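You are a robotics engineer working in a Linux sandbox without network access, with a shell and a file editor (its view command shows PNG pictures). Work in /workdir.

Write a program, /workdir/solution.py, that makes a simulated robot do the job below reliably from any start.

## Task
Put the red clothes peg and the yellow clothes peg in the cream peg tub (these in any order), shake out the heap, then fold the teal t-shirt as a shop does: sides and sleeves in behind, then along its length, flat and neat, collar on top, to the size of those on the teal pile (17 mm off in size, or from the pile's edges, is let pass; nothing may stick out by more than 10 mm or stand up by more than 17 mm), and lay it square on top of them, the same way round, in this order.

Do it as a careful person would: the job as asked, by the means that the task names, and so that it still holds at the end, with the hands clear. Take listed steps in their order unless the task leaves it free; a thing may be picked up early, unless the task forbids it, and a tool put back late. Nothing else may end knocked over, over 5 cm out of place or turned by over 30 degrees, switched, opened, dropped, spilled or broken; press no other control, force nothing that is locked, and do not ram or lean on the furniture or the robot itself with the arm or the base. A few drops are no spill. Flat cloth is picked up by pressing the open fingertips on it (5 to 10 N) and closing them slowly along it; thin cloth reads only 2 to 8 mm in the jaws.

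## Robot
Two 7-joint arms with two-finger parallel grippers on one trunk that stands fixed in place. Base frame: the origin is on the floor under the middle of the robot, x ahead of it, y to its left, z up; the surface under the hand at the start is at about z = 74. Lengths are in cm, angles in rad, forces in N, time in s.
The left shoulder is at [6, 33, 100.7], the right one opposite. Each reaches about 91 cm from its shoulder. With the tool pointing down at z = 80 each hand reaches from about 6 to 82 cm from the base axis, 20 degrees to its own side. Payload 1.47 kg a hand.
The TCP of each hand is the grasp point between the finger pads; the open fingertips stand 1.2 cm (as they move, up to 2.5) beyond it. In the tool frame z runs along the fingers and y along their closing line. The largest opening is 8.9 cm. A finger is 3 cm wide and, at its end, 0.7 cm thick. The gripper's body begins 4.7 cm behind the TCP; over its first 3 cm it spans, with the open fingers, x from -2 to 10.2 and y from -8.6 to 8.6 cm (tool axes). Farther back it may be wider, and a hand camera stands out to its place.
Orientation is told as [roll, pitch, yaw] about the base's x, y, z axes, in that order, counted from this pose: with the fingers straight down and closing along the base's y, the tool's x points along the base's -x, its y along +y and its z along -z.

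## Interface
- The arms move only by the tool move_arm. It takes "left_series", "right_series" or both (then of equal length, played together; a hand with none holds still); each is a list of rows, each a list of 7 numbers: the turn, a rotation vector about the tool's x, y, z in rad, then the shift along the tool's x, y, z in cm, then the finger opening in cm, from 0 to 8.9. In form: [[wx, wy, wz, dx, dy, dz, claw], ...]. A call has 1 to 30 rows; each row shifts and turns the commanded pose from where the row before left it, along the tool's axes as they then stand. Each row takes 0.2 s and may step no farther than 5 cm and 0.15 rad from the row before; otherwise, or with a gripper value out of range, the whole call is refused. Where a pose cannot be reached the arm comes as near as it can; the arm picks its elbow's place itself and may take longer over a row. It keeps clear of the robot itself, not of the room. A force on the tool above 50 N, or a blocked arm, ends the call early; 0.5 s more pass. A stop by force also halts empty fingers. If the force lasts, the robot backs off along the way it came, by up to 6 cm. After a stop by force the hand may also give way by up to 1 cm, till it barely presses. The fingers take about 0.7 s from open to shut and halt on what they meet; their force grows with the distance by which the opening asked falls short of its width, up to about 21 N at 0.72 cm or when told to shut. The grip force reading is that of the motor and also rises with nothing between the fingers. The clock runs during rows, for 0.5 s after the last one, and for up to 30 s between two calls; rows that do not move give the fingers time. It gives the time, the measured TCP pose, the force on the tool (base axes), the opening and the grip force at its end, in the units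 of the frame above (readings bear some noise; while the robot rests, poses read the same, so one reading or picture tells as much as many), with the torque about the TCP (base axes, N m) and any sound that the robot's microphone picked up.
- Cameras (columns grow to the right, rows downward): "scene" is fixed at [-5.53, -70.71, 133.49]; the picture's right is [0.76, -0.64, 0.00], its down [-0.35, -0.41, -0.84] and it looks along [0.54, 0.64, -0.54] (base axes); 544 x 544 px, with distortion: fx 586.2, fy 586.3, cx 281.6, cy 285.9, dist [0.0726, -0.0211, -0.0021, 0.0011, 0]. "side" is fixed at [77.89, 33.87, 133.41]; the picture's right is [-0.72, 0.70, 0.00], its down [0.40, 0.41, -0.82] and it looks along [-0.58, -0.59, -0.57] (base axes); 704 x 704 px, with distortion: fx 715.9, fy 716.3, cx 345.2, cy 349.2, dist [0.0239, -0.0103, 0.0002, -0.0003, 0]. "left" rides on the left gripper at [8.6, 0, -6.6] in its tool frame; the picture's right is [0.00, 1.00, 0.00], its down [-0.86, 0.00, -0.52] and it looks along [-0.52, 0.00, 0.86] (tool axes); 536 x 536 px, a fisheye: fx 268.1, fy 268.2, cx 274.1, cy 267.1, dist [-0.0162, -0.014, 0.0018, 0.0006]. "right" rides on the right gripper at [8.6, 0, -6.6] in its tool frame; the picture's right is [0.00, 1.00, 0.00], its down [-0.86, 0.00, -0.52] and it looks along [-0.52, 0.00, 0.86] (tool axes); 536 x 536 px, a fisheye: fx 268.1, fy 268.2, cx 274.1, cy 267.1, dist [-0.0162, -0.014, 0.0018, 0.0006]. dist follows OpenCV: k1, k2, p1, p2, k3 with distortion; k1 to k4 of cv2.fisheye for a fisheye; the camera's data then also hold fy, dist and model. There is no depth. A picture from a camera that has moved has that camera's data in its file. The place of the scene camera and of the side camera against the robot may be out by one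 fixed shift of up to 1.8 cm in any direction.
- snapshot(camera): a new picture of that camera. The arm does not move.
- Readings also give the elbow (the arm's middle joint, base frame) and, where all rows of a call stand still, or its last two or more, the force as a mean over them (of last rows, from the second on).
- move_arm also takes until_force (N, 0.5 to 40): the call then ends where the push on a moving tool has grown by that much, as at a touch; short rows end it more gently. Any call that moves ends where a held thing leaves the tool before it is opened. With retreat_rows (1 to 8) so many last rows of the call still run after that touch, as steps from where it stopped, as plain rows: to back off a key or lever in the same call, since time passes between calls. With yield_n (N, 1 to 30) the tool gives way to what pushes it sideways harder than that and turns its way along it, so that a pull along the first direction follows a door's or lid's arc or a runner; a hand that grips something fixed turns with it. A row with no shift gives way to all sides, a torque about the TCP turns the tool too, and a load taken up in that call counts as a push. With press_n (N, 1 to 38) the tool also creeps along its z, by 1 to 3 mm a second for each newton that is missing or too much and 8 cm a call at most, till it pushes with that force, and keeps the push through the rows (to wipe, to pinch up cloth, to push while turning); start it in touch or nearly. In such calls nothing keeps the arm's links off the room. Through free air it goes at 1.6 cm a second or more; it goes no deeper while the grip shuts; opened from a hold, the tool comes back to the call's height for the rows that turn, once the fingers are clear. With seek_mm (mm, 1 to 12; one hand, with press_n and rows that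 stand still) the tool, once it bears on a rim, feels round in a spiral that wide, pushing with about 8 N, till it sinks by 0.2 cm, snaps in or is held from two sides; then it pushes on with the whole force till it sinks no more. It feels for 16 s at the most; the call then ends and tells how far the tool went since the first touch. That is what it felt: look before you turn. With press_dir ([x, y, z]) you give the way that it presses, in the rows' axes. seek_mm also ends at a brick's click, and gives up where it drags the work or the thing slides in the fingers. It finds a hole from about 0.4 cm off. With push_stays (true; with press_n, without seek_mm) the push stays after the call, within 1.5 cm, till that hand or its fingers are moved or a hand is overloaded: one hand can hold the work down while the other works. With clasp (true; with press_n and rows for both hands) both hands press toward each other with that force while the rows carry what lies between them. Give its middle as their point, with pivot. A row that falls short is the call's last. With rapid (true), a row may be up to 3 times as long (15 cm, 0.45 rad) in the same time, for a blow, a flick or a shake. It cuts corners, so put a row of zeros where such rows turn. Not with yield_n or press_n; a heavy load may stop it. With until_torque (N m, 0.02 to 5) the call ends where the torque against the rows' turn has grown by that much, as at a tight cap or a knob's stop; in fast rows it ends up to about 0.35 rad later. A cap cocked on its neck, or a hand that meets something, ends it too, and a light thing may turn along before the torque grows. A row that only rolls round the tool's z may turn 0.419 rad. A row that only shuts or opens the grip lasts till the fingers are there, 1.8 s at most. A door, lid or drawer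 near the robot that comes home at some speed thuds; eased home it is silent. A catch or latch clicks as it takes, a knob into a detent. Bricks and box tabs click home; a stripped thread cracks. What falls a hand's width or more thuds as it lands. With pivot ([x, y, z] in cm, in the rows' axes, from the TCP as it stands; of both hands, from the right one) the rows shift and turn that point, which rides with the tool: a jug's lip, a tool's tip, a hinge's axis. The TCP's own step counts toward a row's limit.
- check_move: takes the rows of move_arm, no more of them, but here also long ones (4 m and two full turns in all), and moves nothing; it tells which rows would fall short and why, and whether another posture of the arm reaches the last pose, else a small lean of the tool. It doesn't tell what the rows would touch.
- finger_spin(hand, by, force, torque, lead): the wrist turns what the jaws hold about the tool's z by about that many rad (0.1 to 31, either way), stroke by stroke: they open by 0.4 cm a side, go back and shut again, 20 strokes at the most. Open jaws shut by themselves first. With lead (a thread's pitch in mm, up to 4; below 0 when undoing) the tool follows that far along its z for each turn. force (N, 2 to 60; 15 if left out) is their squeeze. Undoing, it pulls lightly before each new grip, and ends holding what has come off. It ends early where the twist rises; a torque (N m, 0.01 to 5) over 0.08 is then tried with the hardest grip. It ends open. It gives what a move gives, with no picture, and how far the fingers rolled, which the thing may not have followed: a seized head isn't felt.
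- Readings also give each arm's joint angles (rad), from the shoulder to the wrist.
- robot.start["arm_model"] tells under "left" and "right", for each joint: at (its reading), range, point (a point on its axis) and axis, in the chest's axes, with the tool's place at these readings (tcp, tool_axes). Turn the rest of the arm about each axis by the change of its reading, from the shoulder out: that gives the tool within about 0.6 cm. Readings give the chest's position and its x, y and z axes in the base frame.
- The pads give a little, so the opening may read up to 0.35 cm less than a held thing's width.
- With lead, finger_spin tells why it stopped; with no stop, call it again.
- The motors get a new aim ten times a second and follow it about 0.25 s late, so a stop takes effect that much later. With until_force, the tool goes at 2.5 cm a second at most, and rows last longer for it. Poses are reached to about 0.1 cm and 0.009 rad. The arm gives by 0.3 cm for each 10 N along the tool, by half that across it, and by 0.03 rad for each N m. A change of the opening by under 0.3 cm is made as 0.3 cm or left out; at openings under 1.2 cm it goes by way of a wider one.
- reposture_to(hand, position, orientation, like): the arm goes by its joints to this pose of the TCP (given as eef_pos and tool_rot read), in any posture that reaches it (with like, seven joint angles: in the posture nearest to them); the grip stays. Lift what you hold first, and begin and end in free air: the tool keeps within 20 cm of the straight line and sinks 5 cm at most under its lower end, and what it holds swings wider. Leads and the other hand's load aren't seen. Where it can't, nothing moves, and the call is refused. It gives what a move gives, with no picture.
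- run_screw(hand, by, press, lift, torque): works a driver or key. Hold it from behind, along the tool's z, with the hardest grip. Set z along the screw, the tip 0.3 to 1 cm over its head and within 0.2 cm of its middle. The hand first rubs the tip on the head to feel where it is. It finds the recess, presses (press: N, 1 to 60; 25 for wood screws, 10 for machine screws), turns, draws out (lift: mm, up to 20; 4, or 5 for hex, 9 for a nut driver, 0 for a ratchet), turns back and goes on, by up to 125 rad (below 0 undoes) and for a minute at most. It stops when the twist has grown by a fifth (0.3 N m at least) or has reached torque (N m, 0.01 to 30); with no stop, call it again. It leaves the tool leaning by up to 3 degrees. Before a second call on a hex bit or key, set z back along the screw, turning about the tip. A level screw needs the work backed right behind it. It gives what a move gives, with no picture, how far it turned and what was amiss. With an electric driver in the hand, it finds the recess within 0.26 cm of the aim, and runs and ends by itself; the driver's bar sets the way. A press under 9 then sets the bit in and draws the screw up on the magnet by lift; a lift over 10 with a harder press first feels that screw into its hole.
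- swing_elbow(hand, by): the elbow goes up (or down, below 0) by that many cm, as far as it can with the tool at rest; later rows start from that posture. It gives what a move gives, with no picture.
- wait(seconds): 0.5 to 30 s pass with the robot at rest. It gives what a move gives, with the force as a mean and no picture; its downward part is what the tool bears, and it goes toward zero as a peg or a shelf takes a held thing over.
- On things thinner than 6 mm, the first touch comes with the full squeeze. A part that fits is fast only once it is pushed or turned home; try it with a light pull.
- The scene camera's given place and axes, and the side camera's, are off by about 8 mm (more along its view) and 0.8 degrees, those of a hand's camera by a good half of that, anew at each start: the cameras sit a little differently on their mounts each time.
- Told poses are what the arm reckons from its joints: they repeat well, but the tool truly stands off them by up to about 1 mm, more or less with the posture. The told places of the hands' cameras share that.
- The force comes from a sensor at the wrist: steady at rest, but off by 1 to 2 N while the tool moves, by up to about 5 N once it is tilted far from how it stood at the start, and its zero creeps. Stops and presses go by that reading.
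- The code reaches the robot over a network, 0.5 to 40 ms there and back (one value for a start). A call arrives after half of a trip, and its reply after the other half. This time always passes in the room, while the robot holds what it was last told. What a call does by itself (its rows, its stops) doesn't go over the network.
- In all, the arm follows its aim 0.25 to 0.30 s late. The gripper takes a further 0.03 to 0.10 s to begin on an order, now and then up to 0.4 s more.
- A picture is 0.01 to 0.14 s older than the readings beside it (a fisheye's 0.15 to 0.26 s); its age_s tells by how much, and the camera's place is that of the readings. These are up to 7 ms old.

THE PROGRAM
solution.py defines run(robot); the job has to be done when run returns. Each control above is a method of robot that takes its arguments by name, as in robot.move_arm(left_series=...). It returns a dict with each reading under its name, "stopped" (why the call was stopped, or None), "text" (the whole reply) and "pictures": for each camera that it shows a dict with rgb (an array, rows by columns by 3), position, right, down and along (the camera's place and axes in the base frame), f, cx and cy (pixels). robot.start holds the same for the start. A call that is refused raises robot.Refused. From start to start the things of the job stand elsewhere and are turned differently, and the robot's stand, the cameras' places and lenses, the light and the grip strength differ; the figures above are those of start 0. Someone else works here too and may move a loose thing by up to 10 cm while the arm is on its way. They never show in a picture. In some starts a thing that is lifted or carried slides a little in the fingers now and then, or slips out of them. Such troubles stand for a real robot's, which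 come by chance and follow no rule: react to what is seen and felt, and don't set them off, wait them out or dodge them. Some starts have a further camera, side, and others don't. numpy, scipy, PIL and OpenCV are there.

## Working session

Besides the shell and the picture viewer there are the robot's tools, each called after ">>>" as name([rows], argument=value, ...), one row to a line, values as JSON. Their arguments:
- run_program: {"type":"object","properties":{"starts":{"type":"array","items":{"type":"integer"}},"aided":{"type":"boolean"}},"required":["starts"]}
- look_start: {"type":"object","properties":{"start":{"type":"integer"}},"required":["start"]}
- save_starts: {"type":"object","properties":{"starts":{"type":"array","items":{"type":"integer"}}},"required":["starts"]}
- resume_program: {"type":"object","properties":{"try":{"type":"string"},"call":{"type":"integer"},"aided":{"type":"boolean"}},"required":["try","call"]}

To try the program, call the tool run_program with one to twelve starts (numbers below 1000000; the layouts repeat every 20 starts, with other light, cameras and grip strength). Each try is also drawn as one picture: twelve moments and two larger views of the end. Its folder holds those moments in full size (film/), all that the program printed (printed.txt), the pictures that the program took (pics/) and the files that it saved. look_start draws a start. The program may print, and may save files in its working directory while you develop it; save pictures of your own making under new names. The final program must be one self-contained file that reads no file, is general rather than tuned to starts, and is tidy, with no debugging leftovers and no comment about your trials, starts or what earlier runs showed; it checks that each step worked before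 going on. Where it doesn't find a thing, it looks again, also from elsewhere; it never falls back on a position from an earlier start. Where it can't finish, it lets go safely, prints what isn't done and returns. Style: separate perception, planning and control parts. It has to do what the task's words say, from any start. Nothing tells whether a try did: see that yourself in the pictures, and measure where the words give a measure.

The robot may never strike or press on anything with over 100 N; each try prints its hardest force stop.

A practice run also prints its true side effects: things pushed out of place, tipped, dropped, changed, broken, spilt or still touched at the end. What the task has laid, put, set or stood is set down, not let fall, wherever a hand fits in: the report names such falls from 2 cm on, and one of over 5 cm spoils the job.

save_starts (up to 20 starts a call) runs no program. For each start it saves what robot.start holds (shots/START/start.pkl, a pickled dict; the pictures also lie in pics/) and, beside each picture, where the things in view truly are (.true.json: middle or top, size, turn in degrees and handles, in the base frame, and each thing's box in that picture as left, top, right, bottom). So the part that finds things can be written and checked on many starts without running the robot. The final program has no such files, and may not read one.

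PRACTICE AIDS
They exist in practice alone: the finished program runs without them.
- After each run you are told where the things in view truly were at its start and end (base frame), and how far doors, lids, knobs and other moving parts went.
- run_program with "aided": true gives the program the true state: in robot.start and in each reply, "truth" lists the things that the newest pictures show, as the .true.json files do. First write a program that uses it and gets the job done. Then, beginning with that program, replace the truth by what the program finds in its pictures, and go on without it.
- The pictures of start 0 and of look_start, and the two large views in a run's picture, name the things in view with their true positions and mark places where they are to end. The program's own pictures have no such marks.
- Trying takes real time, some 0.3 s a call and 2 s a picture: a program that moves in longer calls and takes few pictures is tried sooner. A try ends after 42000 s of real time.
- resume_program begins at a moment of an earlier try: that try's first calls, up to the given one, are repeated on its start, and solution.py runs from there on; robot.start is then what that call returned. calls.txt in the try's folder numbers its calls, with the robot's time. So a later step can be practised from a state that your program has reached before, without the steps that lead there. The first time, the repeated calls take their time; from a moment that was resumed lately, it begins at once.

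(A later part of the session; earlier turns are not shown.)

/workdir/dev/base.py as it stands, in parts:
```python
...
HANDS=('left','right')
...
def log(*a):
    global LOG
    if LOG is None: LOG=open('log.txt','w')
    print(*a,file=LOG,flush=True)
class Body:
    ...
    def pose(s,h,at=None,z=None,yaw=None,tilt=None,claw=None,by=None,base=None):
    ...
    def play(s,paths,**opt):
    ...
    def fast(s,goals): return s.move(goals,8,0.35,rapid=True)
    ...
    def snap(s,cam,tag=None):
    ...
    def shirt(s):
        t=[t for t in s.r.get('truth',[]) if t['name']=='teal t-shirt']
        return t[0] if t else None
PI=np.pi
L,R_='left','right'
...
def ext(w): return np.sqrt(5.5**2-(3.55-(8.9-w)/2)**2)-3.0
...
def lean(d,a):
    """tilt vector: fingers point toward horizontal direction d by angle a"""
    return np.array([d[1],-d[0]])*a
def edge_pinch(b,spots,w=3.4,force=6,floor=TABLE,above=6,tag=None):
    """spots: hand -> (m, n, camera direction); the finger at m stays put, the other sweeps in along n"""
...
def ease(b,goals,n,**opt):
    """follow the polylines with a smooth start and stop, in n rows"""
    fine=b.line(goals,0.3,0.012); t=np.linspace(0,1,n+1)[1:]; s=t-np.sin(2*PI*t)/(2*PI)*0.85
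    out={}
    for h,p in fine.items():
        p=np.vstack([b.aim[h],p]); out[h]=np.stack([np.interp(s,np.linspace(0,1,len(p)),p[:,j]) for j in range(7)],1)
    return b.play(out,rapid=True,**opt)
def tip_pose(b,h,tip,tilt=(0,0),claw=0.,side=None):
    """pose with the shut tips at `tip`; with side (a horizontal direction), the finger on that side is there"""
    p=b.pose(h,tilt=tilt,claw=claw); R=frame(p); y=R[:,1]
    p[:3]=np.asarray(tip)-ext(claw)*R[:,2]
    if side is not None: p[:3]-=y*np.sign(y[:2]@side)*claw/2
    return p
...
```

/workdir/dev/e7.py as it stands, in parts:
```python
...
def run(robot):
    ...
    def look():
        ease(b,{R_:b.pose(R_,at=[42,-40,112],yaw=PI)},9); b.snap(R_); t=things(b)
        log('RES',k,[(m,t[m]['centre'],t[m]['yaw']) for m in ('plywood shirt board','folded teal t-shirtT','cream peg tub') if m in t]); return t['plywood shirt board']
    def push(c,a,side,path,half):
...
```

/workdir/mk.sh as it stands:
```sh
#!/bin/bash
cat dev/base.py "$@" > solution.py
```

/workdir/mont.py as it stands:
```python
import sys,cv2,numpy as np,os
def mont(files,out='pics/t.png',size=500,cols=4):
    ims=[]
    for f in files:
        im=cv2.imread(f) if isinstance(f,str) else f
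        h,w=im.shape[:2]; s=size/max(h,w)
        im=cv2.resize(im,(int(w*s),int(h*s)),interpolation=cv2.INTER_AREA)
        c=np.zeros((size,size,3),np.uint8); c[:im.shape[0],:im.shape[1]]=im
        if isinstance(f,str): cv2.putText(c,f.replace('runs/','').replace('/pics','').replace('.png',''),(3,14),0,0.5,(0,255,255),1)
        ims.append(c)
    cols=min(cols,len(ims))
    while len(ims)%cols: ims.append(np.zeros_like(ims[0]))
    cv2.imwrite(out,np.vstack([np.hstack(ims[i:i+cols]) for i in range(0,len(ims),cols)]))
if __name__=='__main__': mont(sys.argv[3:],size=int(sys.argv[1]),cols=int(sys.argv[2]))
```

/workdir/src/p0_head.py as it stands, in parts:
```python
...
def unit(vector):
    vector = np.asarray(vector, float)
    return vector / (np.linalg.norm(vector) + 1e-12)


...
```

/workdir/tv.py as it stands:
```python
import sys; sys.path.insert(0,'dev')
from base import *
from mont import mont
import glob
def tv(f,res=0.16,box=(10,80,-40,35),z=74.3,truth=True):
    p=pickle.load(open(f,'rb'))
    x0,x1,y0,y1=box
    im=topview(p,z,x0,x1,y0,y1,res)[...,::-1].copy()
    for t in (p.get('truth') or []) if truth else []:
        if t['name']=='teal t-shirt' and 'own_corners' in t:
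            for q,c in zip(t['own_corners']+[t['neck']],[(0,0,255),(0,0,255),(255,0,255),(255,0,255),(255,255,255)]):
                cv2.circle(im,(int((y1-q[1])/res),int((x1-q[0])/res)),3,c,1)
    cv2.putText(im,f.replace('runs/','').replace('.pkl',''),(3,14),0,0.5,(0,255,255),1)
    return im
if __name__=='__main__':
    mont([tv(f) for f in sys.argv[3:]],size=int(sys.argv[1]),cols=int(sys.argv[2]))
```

View /workdir/pics/t.png

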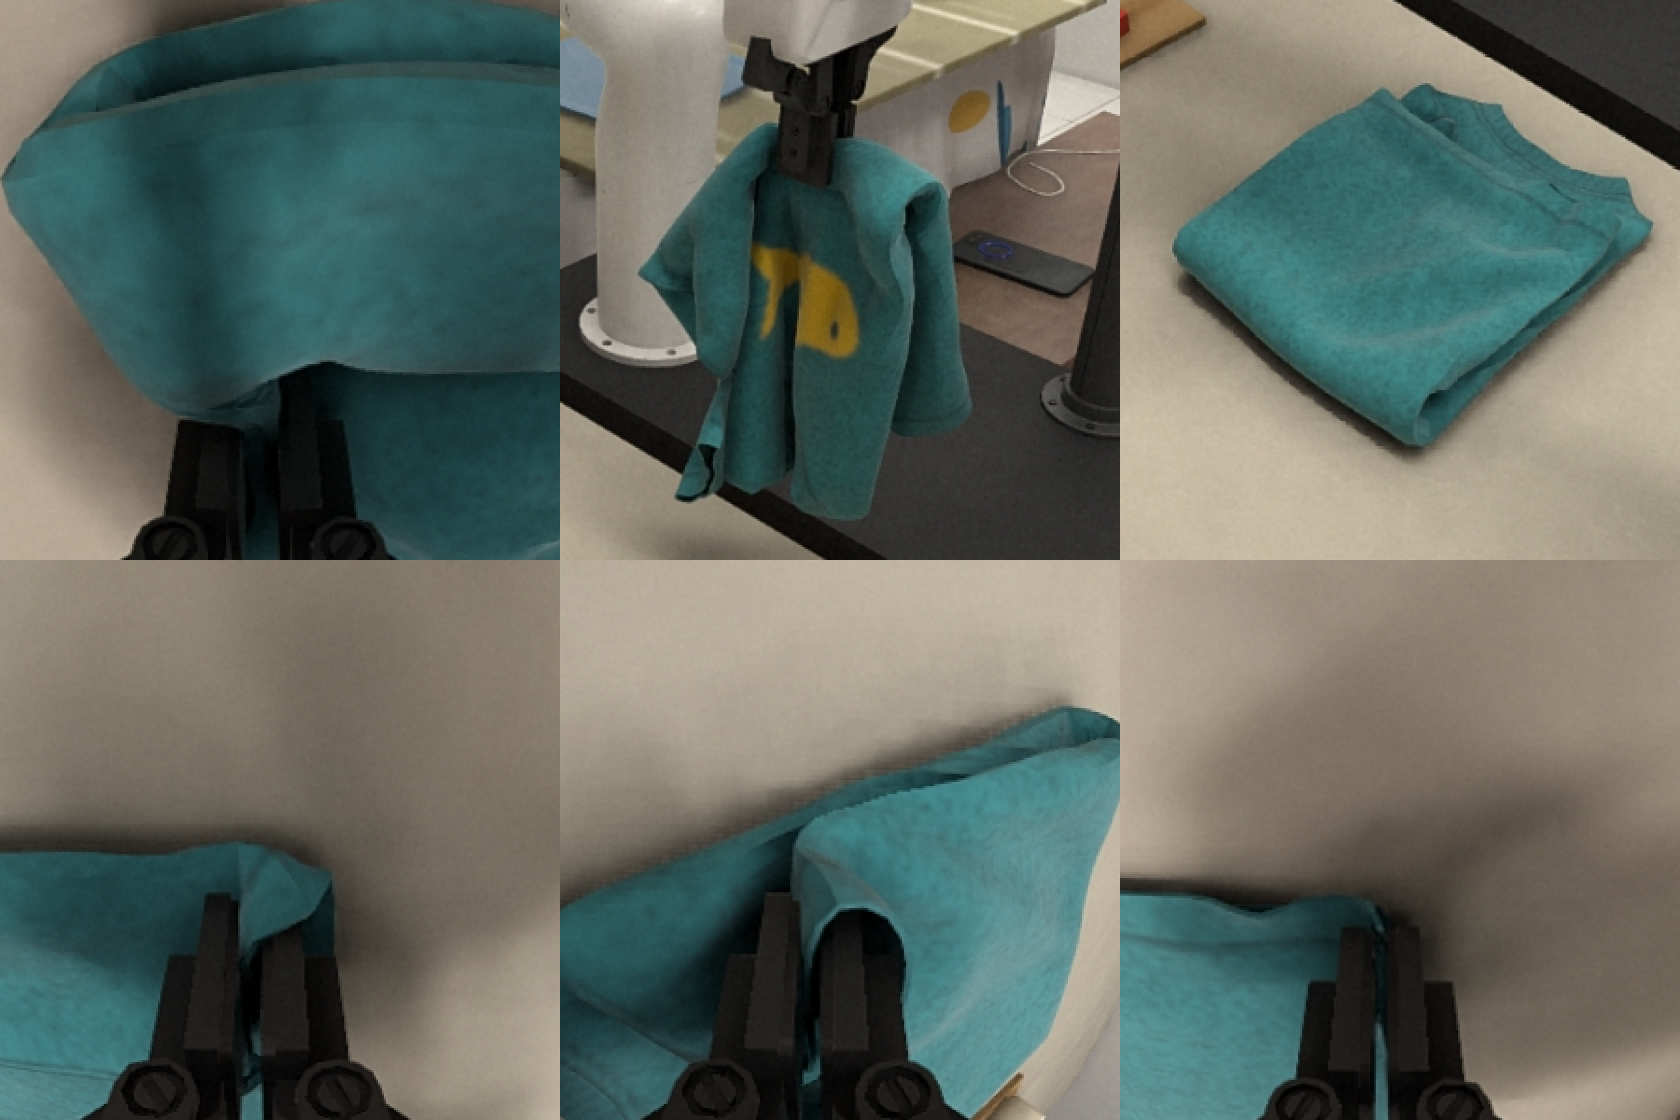

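```bash
cd /workdir; cat > dev/e9.py <<'E'
def things(b): return {t['name']+('T' if 'fold' in t['name'] and t['centre'][2]>77.3 else ''):t for t in b.r.get('truth',[])}
def tw(a): return np.array([np.cos(a),np.sin(a)])
def run(robot):
    b=Body(robot); sg={L:1,R_:-1}
    b.snap(L); P=b.shirt() or [t for t in robot.snapshot(camera=L)['truth'] if t['name']=='teal t-shirt'][0]
    C=np.array(P['corners'])[:,:2]; far=C[np.argsort(-C[:,0])[:2]]; far=far[np.argsort(-far[:,1])]
    e=far.mean(0); u0=unit(far[0]-far[1]); v=np.array([-u0[1],u0[0]]); log('edge',far,v)
    c=np.array([43.6,-45.9]); a=0.; d=tw(a); u=tw(a+PI/2); zp=74+0.25+ext(8.9); shift=13.
    b.fast({L:b.pose(L,at=[42,15,105],yaw=1.5*PI),R_:b.pose(R_,at=[*(c-u*20.5),100],yaw=.5*PI)})
    ease(b,{R_:b.pose(R_,z=zp)},6)
    ease(b,{R_:b.pose(R_,at=[*(c+u*(shift-18.4))])},10)
    ease(b,{R_:[b.pose(R_,by=[*(-u*1),0]),b.pose(R_,by=[*(-u*2),18])]},6)
    ease(b,{R_:b.pose(R_,at=[43,-36,108])},6)
    r=robot.snapshot(camera=R_); T=[t for t in r['truth'] if 'folded' in t['name'] and t['centre'][2]>77.3][0]; log(T)
    c=np.array(T['centre'][:2]); a=np.radians(T['yaw'])+PI/2; d=tw(a); u=tw(a+PI/2); half=6.6
    b.fast({R_:b.pose(R_,at=[45,-12,95]),L:b.pose(L,at=[45,8,95])})
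    edge_pinch(b,{h:(e+u0*sg[h]*half+v*2.8,v,sg[h]*u0) for h in HANDS},w=5.,floor=74.4,tag='tp')
    ease(b,{h:[b.pose(h,by=[*(v*3),8]),b.pose(h,by=[*(v*10),22]),b.pose(h,by=[*(v*10),28])] for h in HANDS},9)
    b.snap('side','t1')
    def at(h,s_,z,tl,sd,claw=0.,side=None):
        p=b.pose(h,yaw=(1.5 if h==L else 0.5)*PI+a); keep=b.aim[h]; b.aim[h]=p
        q=tip_pose(b,h,[*(c+d*s_+u*sg[h]*half),z],lean(d,tl)+lean(-u*sg[h],sd if h==L else 0.1),claw,side); b.aim[h]=keep; return q
    ease(b,{h:at(h,13,103,0.5,0.55) for h in HANDS},13)
    b.snap('side','t2');b.snap('scene','t2')
    ease(b,{h:[at(h,13,99.3,0.55,0.55),at(h,3,93,.55,.45),at(h,-6.5,83,.5,.25),at(h,-9.5,80.4,.5,.15)] for h in HANDS},15)
    b.snap('side','t3');b.snap('scene','t3');b.snap(R_,'t3')
    b.play({h:np.array([at(h,-9.5,80.5,.5,.15,2.5,d),at(h,-9.5,80.7,.5,.15,5,d),at(h,-9.5,80.8,.5,.15,5,d),at(h,-9.5,83,.45,.15,5,d),at(h,-9,87,.35,.15,5,d),at(h,-8,91,.25,.15,5,d)]) for h in HANDS})
    b.fast({L:b.pose(L,at=[42,5,105],tilt=[0,0],claw=8.9),R_:b.pose(R_,at=[45,-42,108],tilt=[0,0],claw=8.9)})
    b.snap('side','t4');b.snap('scene','t4');b.snap(R_,'t4')
    log([t for t in robot.snapshot(camera=R_)['truth'] if 'shirt' in t['name']])
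E
./mk.sh dev/e9.py
```

```text
(no output)
```

>>> resume_program(try="007_start0", call=73, aided=true)

```text
start 0: the program ran to its end; ended at 121 s after 28 calls; force stops 0; side effects: shirt board was pushed out of place; picture: runs/011_start0/film.png
truly, at the start (base frame, cm): red clothes peg middle [39.1, -31.4, 75.6], turned -86.0 degrees; peg tub top [50.6, -34.5, 75.2], turned -90.0 degrees; yellow clothes peg middle [39.1, -36.9, 75.6], turned -86.0 degrees; teal t-shirt middle [44.9, 0.3, 77.0], its own corners (two of the hem, then the upper outer ends) [[37.8, -0.5, 74.2], [43.3, 0.1, 74.1], [48.5, -9.9, 74.1], [38.9, 7.8, 74.1]], the middle of its top edge [53.5, -2.4, 74.4], 20% lying open; folded teal t-shirt middle [43.1, -52.6, 77.9], turned -89.0 degrees; folded teal t-shirt middle [44.1, -52.2, 75.8], turned -92.0 degrees; plywood shirt board middle [43.6, -45.9, 74.4], turned -90.0 degrees; cream peg tub middle [50.6, -34.5, 76.8], turned -90.0 degrees
truly, at the end (base frame, cm): red clothes peg middle [39.0, -18.5, 75.6], turned -86.0 degrees; peg tub top [50.5, -21.5, 75.2], turned -90.0 degrees; yellow clothes peg middle [39.0, -24.0, 75.6], turned -86.0 degrees; teal t-shirt middle [41.8, -39.6, 80.4], its own corners (two of the hem, then the upper outer ends) [[48.1, -35.1, 79.8], [46.8, -43.5, 79.4], [47.1, -45.5, 79.5], [42.7, -37.6, 81.2]], the middle of its top edge [55.1, -39.4, 78.4], 30% lying open; folded teal t-shirt middle [43.0, -39.6, 77.9], turned -89.0 degrees; folded teal t-shirt middle [44.0, -39.2, 75.8], turned -91.0 degrees; plywood shirt board middle [43.5, -33.0, 74.4], turned -90.0 degrees; cream peg tub middle [50.5, -21.5, 76.8], turned -90.0 degrees
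```

```bash
cd /workdir; cut -c1-260 runs/011_start0/log.txt | tail -32; tail -1 runs/011_start0/log.txt | cut -c1-600; python mont.py 620 3 runs/011_start0/v_{tp_right,t1_side,t2_side,t3_side,t4_scene,t4_right}.png
```

```text
#6 t=102.5 rt=6 n=6 r [42.89, -35.88, 107.91, 1.57, 0.0, -0.0] err=[-0.11, 0.12, -0.09] F=[0.8, -0.3, -0.2] gap=8.89 g=0.1 {'rapid': True}  
{'name': 'folded teal t-shirt', 'centre': [43.0, -39.6, 77.9], 'size': [18.9, 22.9, 2.1], 'yaw': -89.0, 'tilt': 0, 'foot_top_z': [76.9, 79.0]}
#7 t=104.1 rt=4 n=4 r [44.8, -11.83, 94.85, 1.58, 0.0, 0.0] err=[-0.2, 0.17, -0.15] F=[0.3, -0.1, -0.2] gap=8.89 g=0.1 {'rapid': True}  
#7 t=104.1 rt=4 n=4 l [45.05, 7.92, 94.98, 4.71, 0.0, 0.0] err=[0.05, -0.08, -0.02] F=[-0.2, 0.1, -0.2] gap=8.89 g=0.1 {'rapid': True}  
#8 t=105.1 rt=4 n=2 l [45.59, 3.99, 82.64, 4.78, -0.0, 0.0] err=[0.03, 0.03, -0.02] F=[0.3, -0.4, -0.3] gap=4.97 g=0.1 {'rapid': True}  
#8 t=105.1 rt=4 n=2 r [46.28, -9.17, 82.49, 1.65, -0.0, 0.0] err=[-0.26, 0.03, -0.17] F=[0.3, -0.1, -0.2] gap=5.0 g=0.1 {'rapid': True}  
#9 t=106.2 rt=23 n=2 l [45.59, 3.89, 77.31, 4.78, -0.0, 0.0] err=[0.03, -0.07, 0.05] F=[-0.4, -0.4, 1.9] gap=4.97 g=0.3   
#9 t=106.2 rt=23 n=2 r [46.38, -9.13, 77.19, 1.65, -0.0, 0.0] err=[-0.16, 0.07, -0.07] F=[-0.3, 0.0, 2.5] gap=5.04 g=0.9   
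#10 t=108.1 rt=100 n=7 l [43.53, 3.68, 77.41, 4.79, 0.0, -0.01] err=[0.27, -0.11, 0.15] F=[2.2, 0.1, 6.3] gap=0.8 g=20.5 {'press_n': 6}  
#10 t=108.1 rt=100 n=7 r [44.29, -9.23, 77.35, 1.65, 0.0, -0.0] err=[0.06, 0.14, 0.09] F=[2.2, 0.6, 5.4] gap=0.8 g=15.1 {'press_n': 6}  
#11 snap left {'own_corners': [[28.1, 0.2, 76.3], [29.6, -7.2, 75.4], [35.2, -11.0, 75.4], [36.7, 1.3, 75.1]], 'neck': [24.5, -3.1, 74.2], 'lies_open': 0.26, 'top_z': 78.1}
#12 snap right {'own_corners': [[28.1, 0.2, 76.3], [29.6, -7.2, 75.4], [35.2, -11.0, 75.4], [36.7, 1.3, 75.1]], 'neck': [24.5, -3.1, 74.2], 'lies_open': 0.26, 'top_z': 78.1}
#13 t=110.6 rt=88 n=9 l [33.29, 3.02, 105.0, 4.79, 0.0, 0.0] err=[0.0, -0.03, -0.11] F=[0.1, -0.9, -0.8] gap=0.77 g=19.5 {'rapid': True}  
#13 t=110.6 rt=88 n=9 r [34.04, -10.09, 104.99, 1.65, 0.0, 0.0] err=[-0.22, 0.02, -0.06] F=[0.4, 1.0, -0.5] gap=0.66 g=13.7 {'rapid': True}  
#14 snap side {'own_corners': [[30.6, 2.9, 86.1], [30.7, -7.6, 87.6], [33.4, -10.1, 90.5], [32.7, 1.0, 92.5]], 'neck': [35.9, -2.1, 80.0], 'lies_open': 0.1, 'top_z': 104.7}
#15 t=113.8 rt=94 n=13 l [54.64, -31.7, 104.64, 4.73, -0.54, -0.5] err=[-0.12, -0.12, -0.15] F=[-0.8, -3.6, -0.1] gap=0.73 g=19.3 {'rapid': True}  
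#15 t=113.8 rt=94 n=13 r [54.91, -46.09, 105.1, 1.6, 0.11, -0.49] err=[-0.05, 0.13, -0.02] F=[0.1, 3.3, -0.2] gap=0.66 g=12.9 {'rapid': True}  
#16 snap side {'own_corners': [[54.7, -36.2, 86.7], [54.6, -43.0, 87.4], [56.7, -45.7, 90.9], [55.7, -36.7, 93.6]], 'neck': [57.2, -40.4, 81.7], 'lies_open': 0.1, 'top_z': 105.3}
#17 snap scene {'own_corners': [[54.6, -36.2, 86.7], [54.6, -43.0, 87.4], [56.6, -45.7, 90.9], [55.7, -36.7, 93.6]], 'neck': [57.2, -40.5, 81.7], 'lies_open': 0.1, 'top_z': 105.3}
#18 t=117.4 rt=134 n=15 l [32.34, -32.74, 82.66, 4.73, -0.14, -0.51] err=[0.12, 0.1, 0.16] F=[0.7, -2.4, 2.1] gap=0.77 g=19.6 {'rapid': True}  
#18 t=117.4 rt=134 n=15 r [32.4, -46.74, 82.61, 1.6, 0.11, -0.5] err=[-0.06, -0.12, 0.09] F=[0.7, 2.4, 0.5] gap=0.66 g=12.8 {'rapid': True}  
#19 snap side {'own_corners': [[47.9, -35.1, 79.9], [46.7, -43.5, 79.4], [47.0, -45.5, 79.5], [42.6, -37.6, 81.2]], 'neck': [55.1, -39.4, 78.5], 'lies_open': 0.28, 'top_z': 82.5}
#20 snap scene {'own_corners': [[47.9, -35.1, 79.9], [46.7, -43.5, 79.4], [47.0, -45.5, 79.5], [42.6, -37.6, 81.2]], 'neck': [55.1, -39.4, 78.5], 'lies_open': 0.28, 'top_z': 82.5}
#21 snap right {'own_corners': [[47.9, -35.1, 79.9], [46.7, -43.5, 79.4], [47.0, -45.5, 79.5], [42.6, -37.6, 81.2]], 'neck': [55.1, -39.4, 78.5], 'lies_open': 0.28, 'top_z': 82.5}
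#22 t=118.5 rt=32 n=6 l [30.11, -32.96, 81.41, 4.73, -0.14, -0.51] err=[-1.79, -0.06, -11.14] F=[-0.1, -0.4, 0.4] gap=5.0 g=0.5   right hand out of reach, approached as far as the arm can: row 2 (row 2: the arm would meet the robot's body; short by 1.0 cm and 
#22 t=118.5 rt=32 n=6 r [31.28, -46.62, 81.96, 1.6, 0.11, -0.5] err=[-0.86, -0.04, -10.6] F=[0.3, 0.6, -0.3] gap=4.97 g=0.0   right hand out of reach, approached as far as the arm can: row 2 (row 2: the arm would meet the robot's body; short by 1.0 cm and 0.0 
#23 t=121.0 rt=27 n=6 l [41.96, 4.85, 105.08, 4.73, 0.0, 0.0] err=[-0.04, -0.15, 0.08] F=[0.1, -0.1, -0.2] gap=8.89 g=0.1 {'rapid': True}  
#23 t=121.0 rt=27 n=6 r [44.95, -42.07, 107.93, 1.59, -0.0, 0.0] err=[-0.05, -0.07, -0.07] F=[0.3, 0.1, -0.3] gap=8.89 g=0.0 {'rapid': True}  
#24 snap side {'own_corners': [[48.1, -35.1, 79.8], [46.8, -43.5, 79.4], [47.1, -45.5, 79.5], [42.7, -37.6, 81.2]], 'neck': [55.1, -39.4, 78.4], 'lies_open': 0.3, 'top_z': 82.7}
#25 snap scene {'own_corners': [[48.1, -35.1, 79.8], [46.8, -43.5, 79.4], [47.1, -45.5, 79.5], [42.7, -37.6, 81.2]], 'neck': [55.1, -39.4, 78.4], 'lies_open': 0.3, 'top_z': 82.7}
#26 snap right {'own_corners': [[48.1, -35.1, 79.8], [46.8, -43.5, 79.4], [47.1, -45.5, 79.5], [42.7, -37.6, 81.2]], 'neck': [55.1, -39.4, 78.4], 'lies_open': 0.3, 'top_z': 82.7}
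[{'name': 'teal t-shirt', 'centre': [41.8, -39.6, 80.4], 'corners': [[31.8, -30.9, 81.2], [31.8, -48.5, 81.2], [55.6, -46.2, 79.3], [54.8, -32.0, 78.7]], 'top_z': 82.7, 'own_corners': [[48.1, -35.1, 79.8], [46.8, -43.5, 79.4], [47.1, -45.5, 79.5], [42.7, -37.6
[{'name': 'teal t-shirt', 'centre': [41.8, -39.6, 80.4], 'corners': [[31.8, -30.9, 81.2], [31.8, -48.5, 81.2], [55.6, -46.2, 79.3], [54.8, -32.0, 78.7]], 'top_z': 82.7, 'own_corners': [[48.1, -35.1, 79.8], [46.8, -43.5, 79.4], [47.1, -45.5, 79.5], [42.7, -37.6, 81.2]], 'lies_open': 0.3, 'neck': [55.1, -39.4, 78.4]}, {'name': 'folded teal t-shirt', 'centre': [43.0, -39.6, 77.9], 'size': [18.9, 22.9, 2.1], 'yaw': -89.0, 'tilt': 0, 'foot_top_z': [76.9, 79.0]}, {'name': 'folded teal t-shirt', 'centre': [44.0, -39.2, 75.8], 'size': [18.9, 22.9, 2.1], 'yaw': -91.0, 'tilt': 0, 'foot_top_z': [74.6, 77
```

View /workdir/pics/t.png

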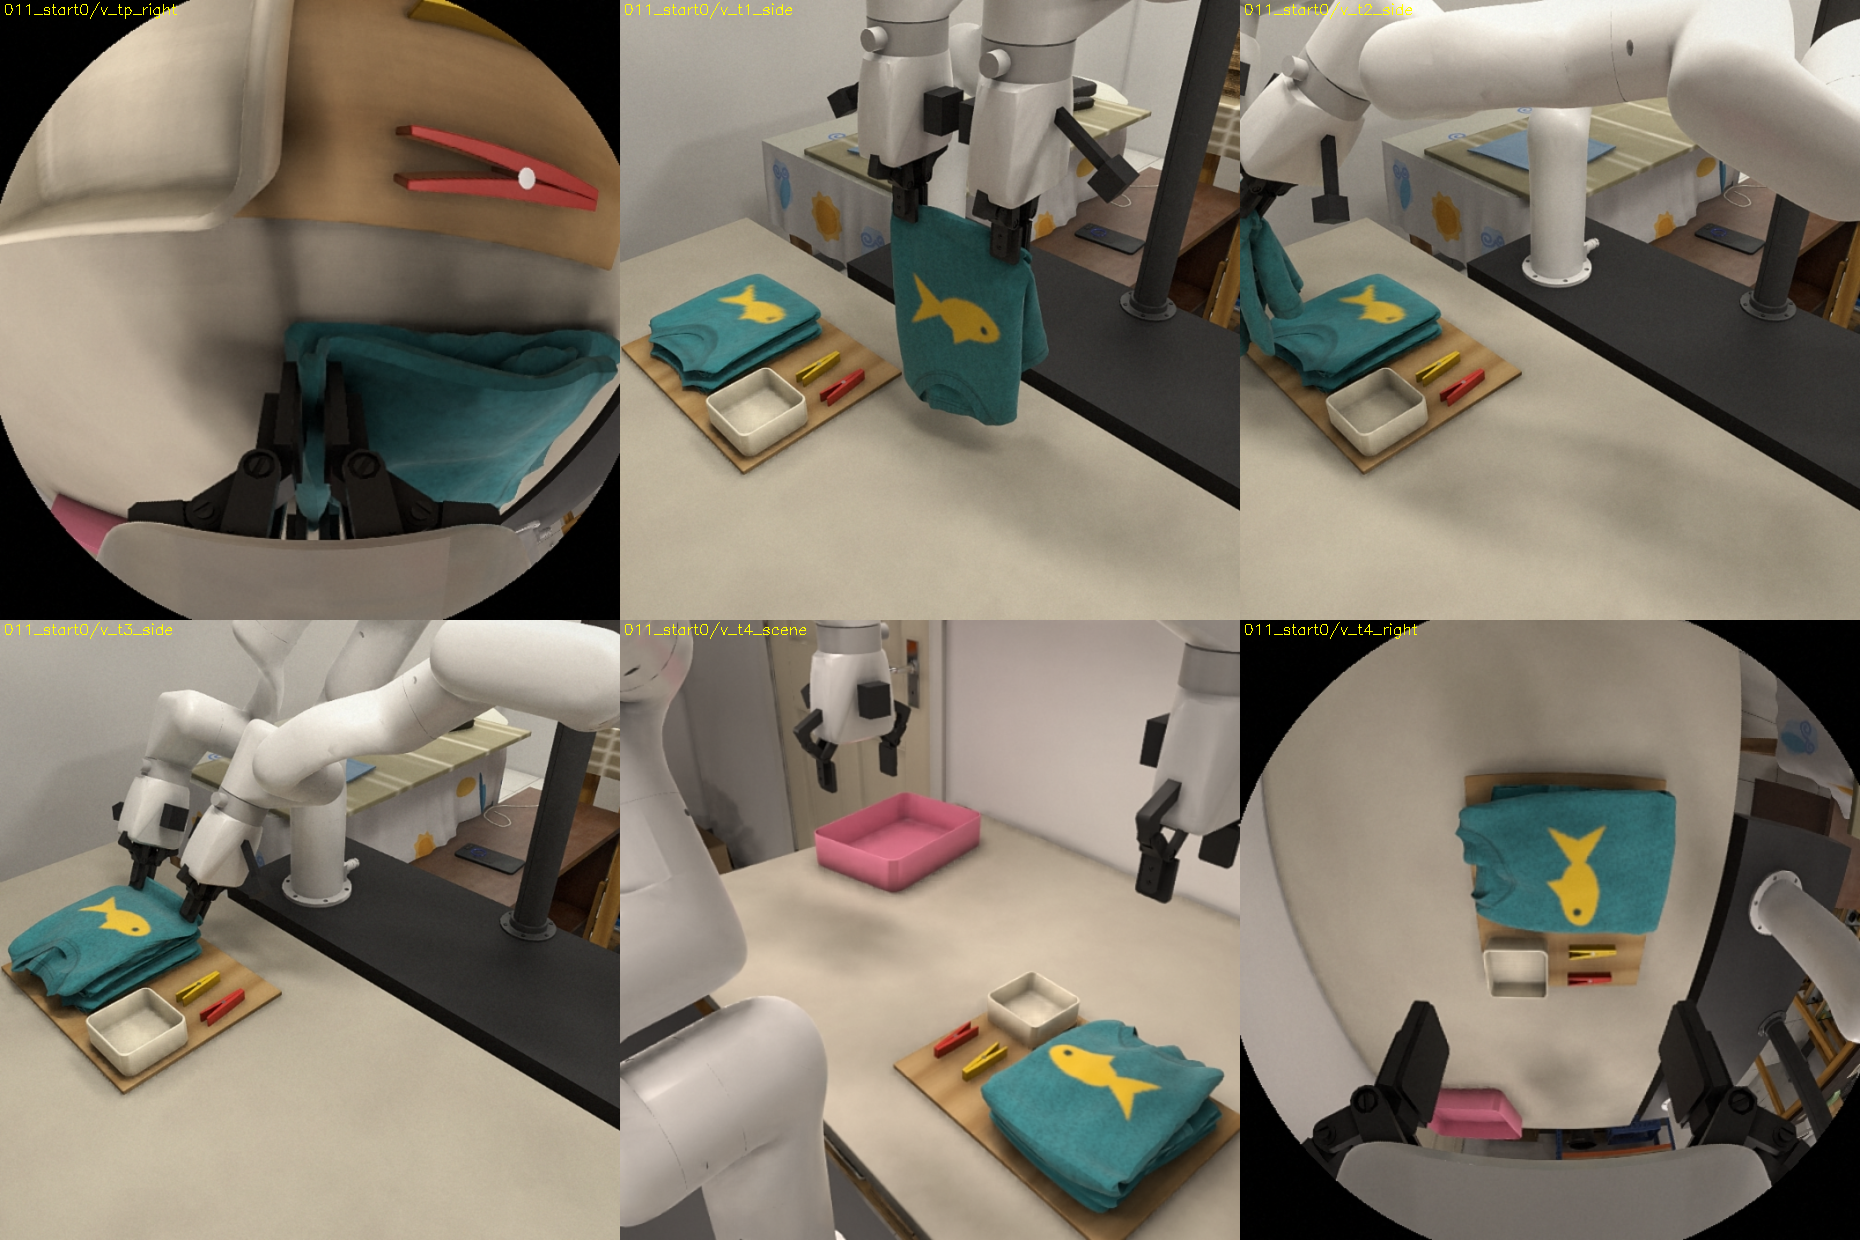

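```bash
cd /workdir
for k in 0 1 4 5 7 15 8 9 10 13 14 16; do echo "== $k $(grep variant runs/004_start$k/log.txt)"; grep -E "press_n|until_force" runs/004_start$k/log.txt | sed -E 's/.* (l|r) \[([^,]*), ([^,]*), ([^,]*),.*F=(\[[^]]*\]) gap=([0-9.]*).*/\1 y=\3 z=\4 \5 \6/' | tr '\n' ';'; grep -E "n=(9|1[0-9]) " runs/004_start$k/log.txt | tail -2 | sed -E 's/.*gap=([0-9.]*).*/\1/' | tr '\n' ' '; echo; done; python tv.py 400 6 $(for k in 0 1 4 5 7 15 8 9 10 13 14 16; do echo runs/004_start$k/v_f_left.pkl; done); cp pics/t.png pics/t1.png;  python mont.py 400 6 $(for k in 0 1 4 5 7 15 8 9 10 13 14 16; do ls runs/004_start$k/v_d_s*.png | tail -1; done)
```

```text
== 0 variant 3 0 0
l y=6.66 z=77.31 [-0.7, -0.6, 7.0] 0.59;r y=-8.73 z=76.89 [-1.8, -0.6, 7.0] 0.66;l y=18.8 z=115.86 [0.2, -3.5, -0.6] 0.32;r y=-24.64 z=115.85 [0.4, 3.7, -0.4] 0.24;0.32 0.24 
== 1 variant 4.5 1 1
l y=6.71 z=77.28 [-0.9, -1.5, 7.2] 0.84;r y=-8.69 z=76.9 [0.0, 0.7, 7.6] 0.39;l y=17.79 z=115.84 [0.0, -0.1, 0.1] 0.0;r y=-23.54 z=115.72 [-0.1, -0.6, -0.6] 0.36;0.0 0.39 
== 4 variant 6 2 0
l y=6.64 z=77.18 [-1.3, -1.4, 6.8] 0.81;r y=-8.66 z=76.85 [-1.4, -0.9, 6.8] 0.72;l y=21.44 z=115.73 [0.0, 0.3, -0.5] 0.67;r y=-27.51 z=115.73 [0.2, -0.1, 0.1] 0.0;0.67 0.0 
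== 5 variant 3 1 1
l y=6.7 z=77.29 [-1.4, -0.9, 7.2] 0.8;r y=-8.81 z=76.71 [-1.1, -0.7, 6.6] 0.23;l y=21.36 z=115.8 [-0.1, -3.4, -0.2] 0.23;r y=-27.05 z=115.81 [0.0, 3.7, -0.3] 0.19;0.23 0.23 
== 7 variant 4.5 2 0
l y=6.66 z=77.26 [-1.4, -0.8, 7.5] 0.81;r y=-8.73 z=76.91 [0.8, 0.8, 5.9] 0.44;l y=17.29 z=115.79 [0.3, -6.6, -0.2] 0.6;r y=-23.07 z=115.72 [0.0, 6.2, -0.2] 0.37;0.6 0.37 
== 15 variant 6 0 1
l y=6.64 z=77.2 [-0.6, -1.8, 7.5] 0.83;r y=-8.67 z=76.87 [-1.2, 0.9, 6.8] 0.65;l y=16.74 z=115.92 [-0.2, -7.4, -0.2] 0.72;r y=-22.55 z=115.76 [0.0, 7.4, -0.2] 0.65;0.72 0.65 
== 8 variant 3 2 0
l y=6.7 z=76.88 [2.3, 0.1, 6.8] 0.52;r y=-8.81 z=77.28 [1.4, 1.0, 7.2] 0.88;l y=24.64 z=108.21 [0.2, 0.1, -0.6] 0.28;r y=-29.77 z=108.38 [0.2, 0.2, -0.3] 0.0;0.28 0.0 
== 9 variant 4.5 0 1
l y=6.63 z=76.89 [-0.2, 0.2, 7.5] 0.48;r y=-8.72 z=77.19 [1.2, 0.9, 7.7] 0.7;l y=16.85 z=115.74 [-0.1, -7.2, 0.1] 0.38;r y=-22.67 z=115.69 [-0.3, 7.4, -0.3] 0.48;0.38 0.48 
== 10 variant 6 1 0
l y=6.69 z=76.88 [0.3, -0.5, 6.6] 0.76;r y=-8.67 z=77.2 [0.5, 0.6, 6.7] 0.76;l y=19.39 z=115.69 [-0.6, -3.8, -0.7] 0.32;r y=-25.8 z=115.76 [0.0, 3.6, -0.4] 0.68;0.32 0.68 
== 13 variant 3 1 1
l y=1.65 z=76.86 [1.4, 1.1, 6.5] 0.28;r y=-13.88 z=77.17 [1.0, 1.4, 7.1] 0.88;l y=16.98 z=115.65 [-0.2, -7.7, -0.3] 0.24;r y=-22.75 z=115.71 [-0.3, 7.5, -0.8] 0.44;0.24 0.48 
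== 14 variant 4.5 2 0
l y=6.64 z=76.91 [-0.4, -0.9, 7.3] 0.43;r y=-8.67 z=77.27 [0.6, 1.6, 6.9] 0.84;l y=18.82 z=115.68 [-0.3, -0.1, -1.0] 0.4;r y=-24.9 z=115.69 [-0.2, 0.0, 0.0] 0.0;0.4 0.0 
== 16 variant 6 0 1
l y=6.69 z=76.94 [1.4, 0.0, 6.0] 0.75;r y=-8.66 z=77.22 [0.3, 1.7, 7.1] 0.88;l y=17.99 z=115.8 [-0.1, -1.1, -0.3] 0.33;r y=-23.87 z=115.67 [0.0, 1.1, -0.6] 0.72;0.33 0.72 
```

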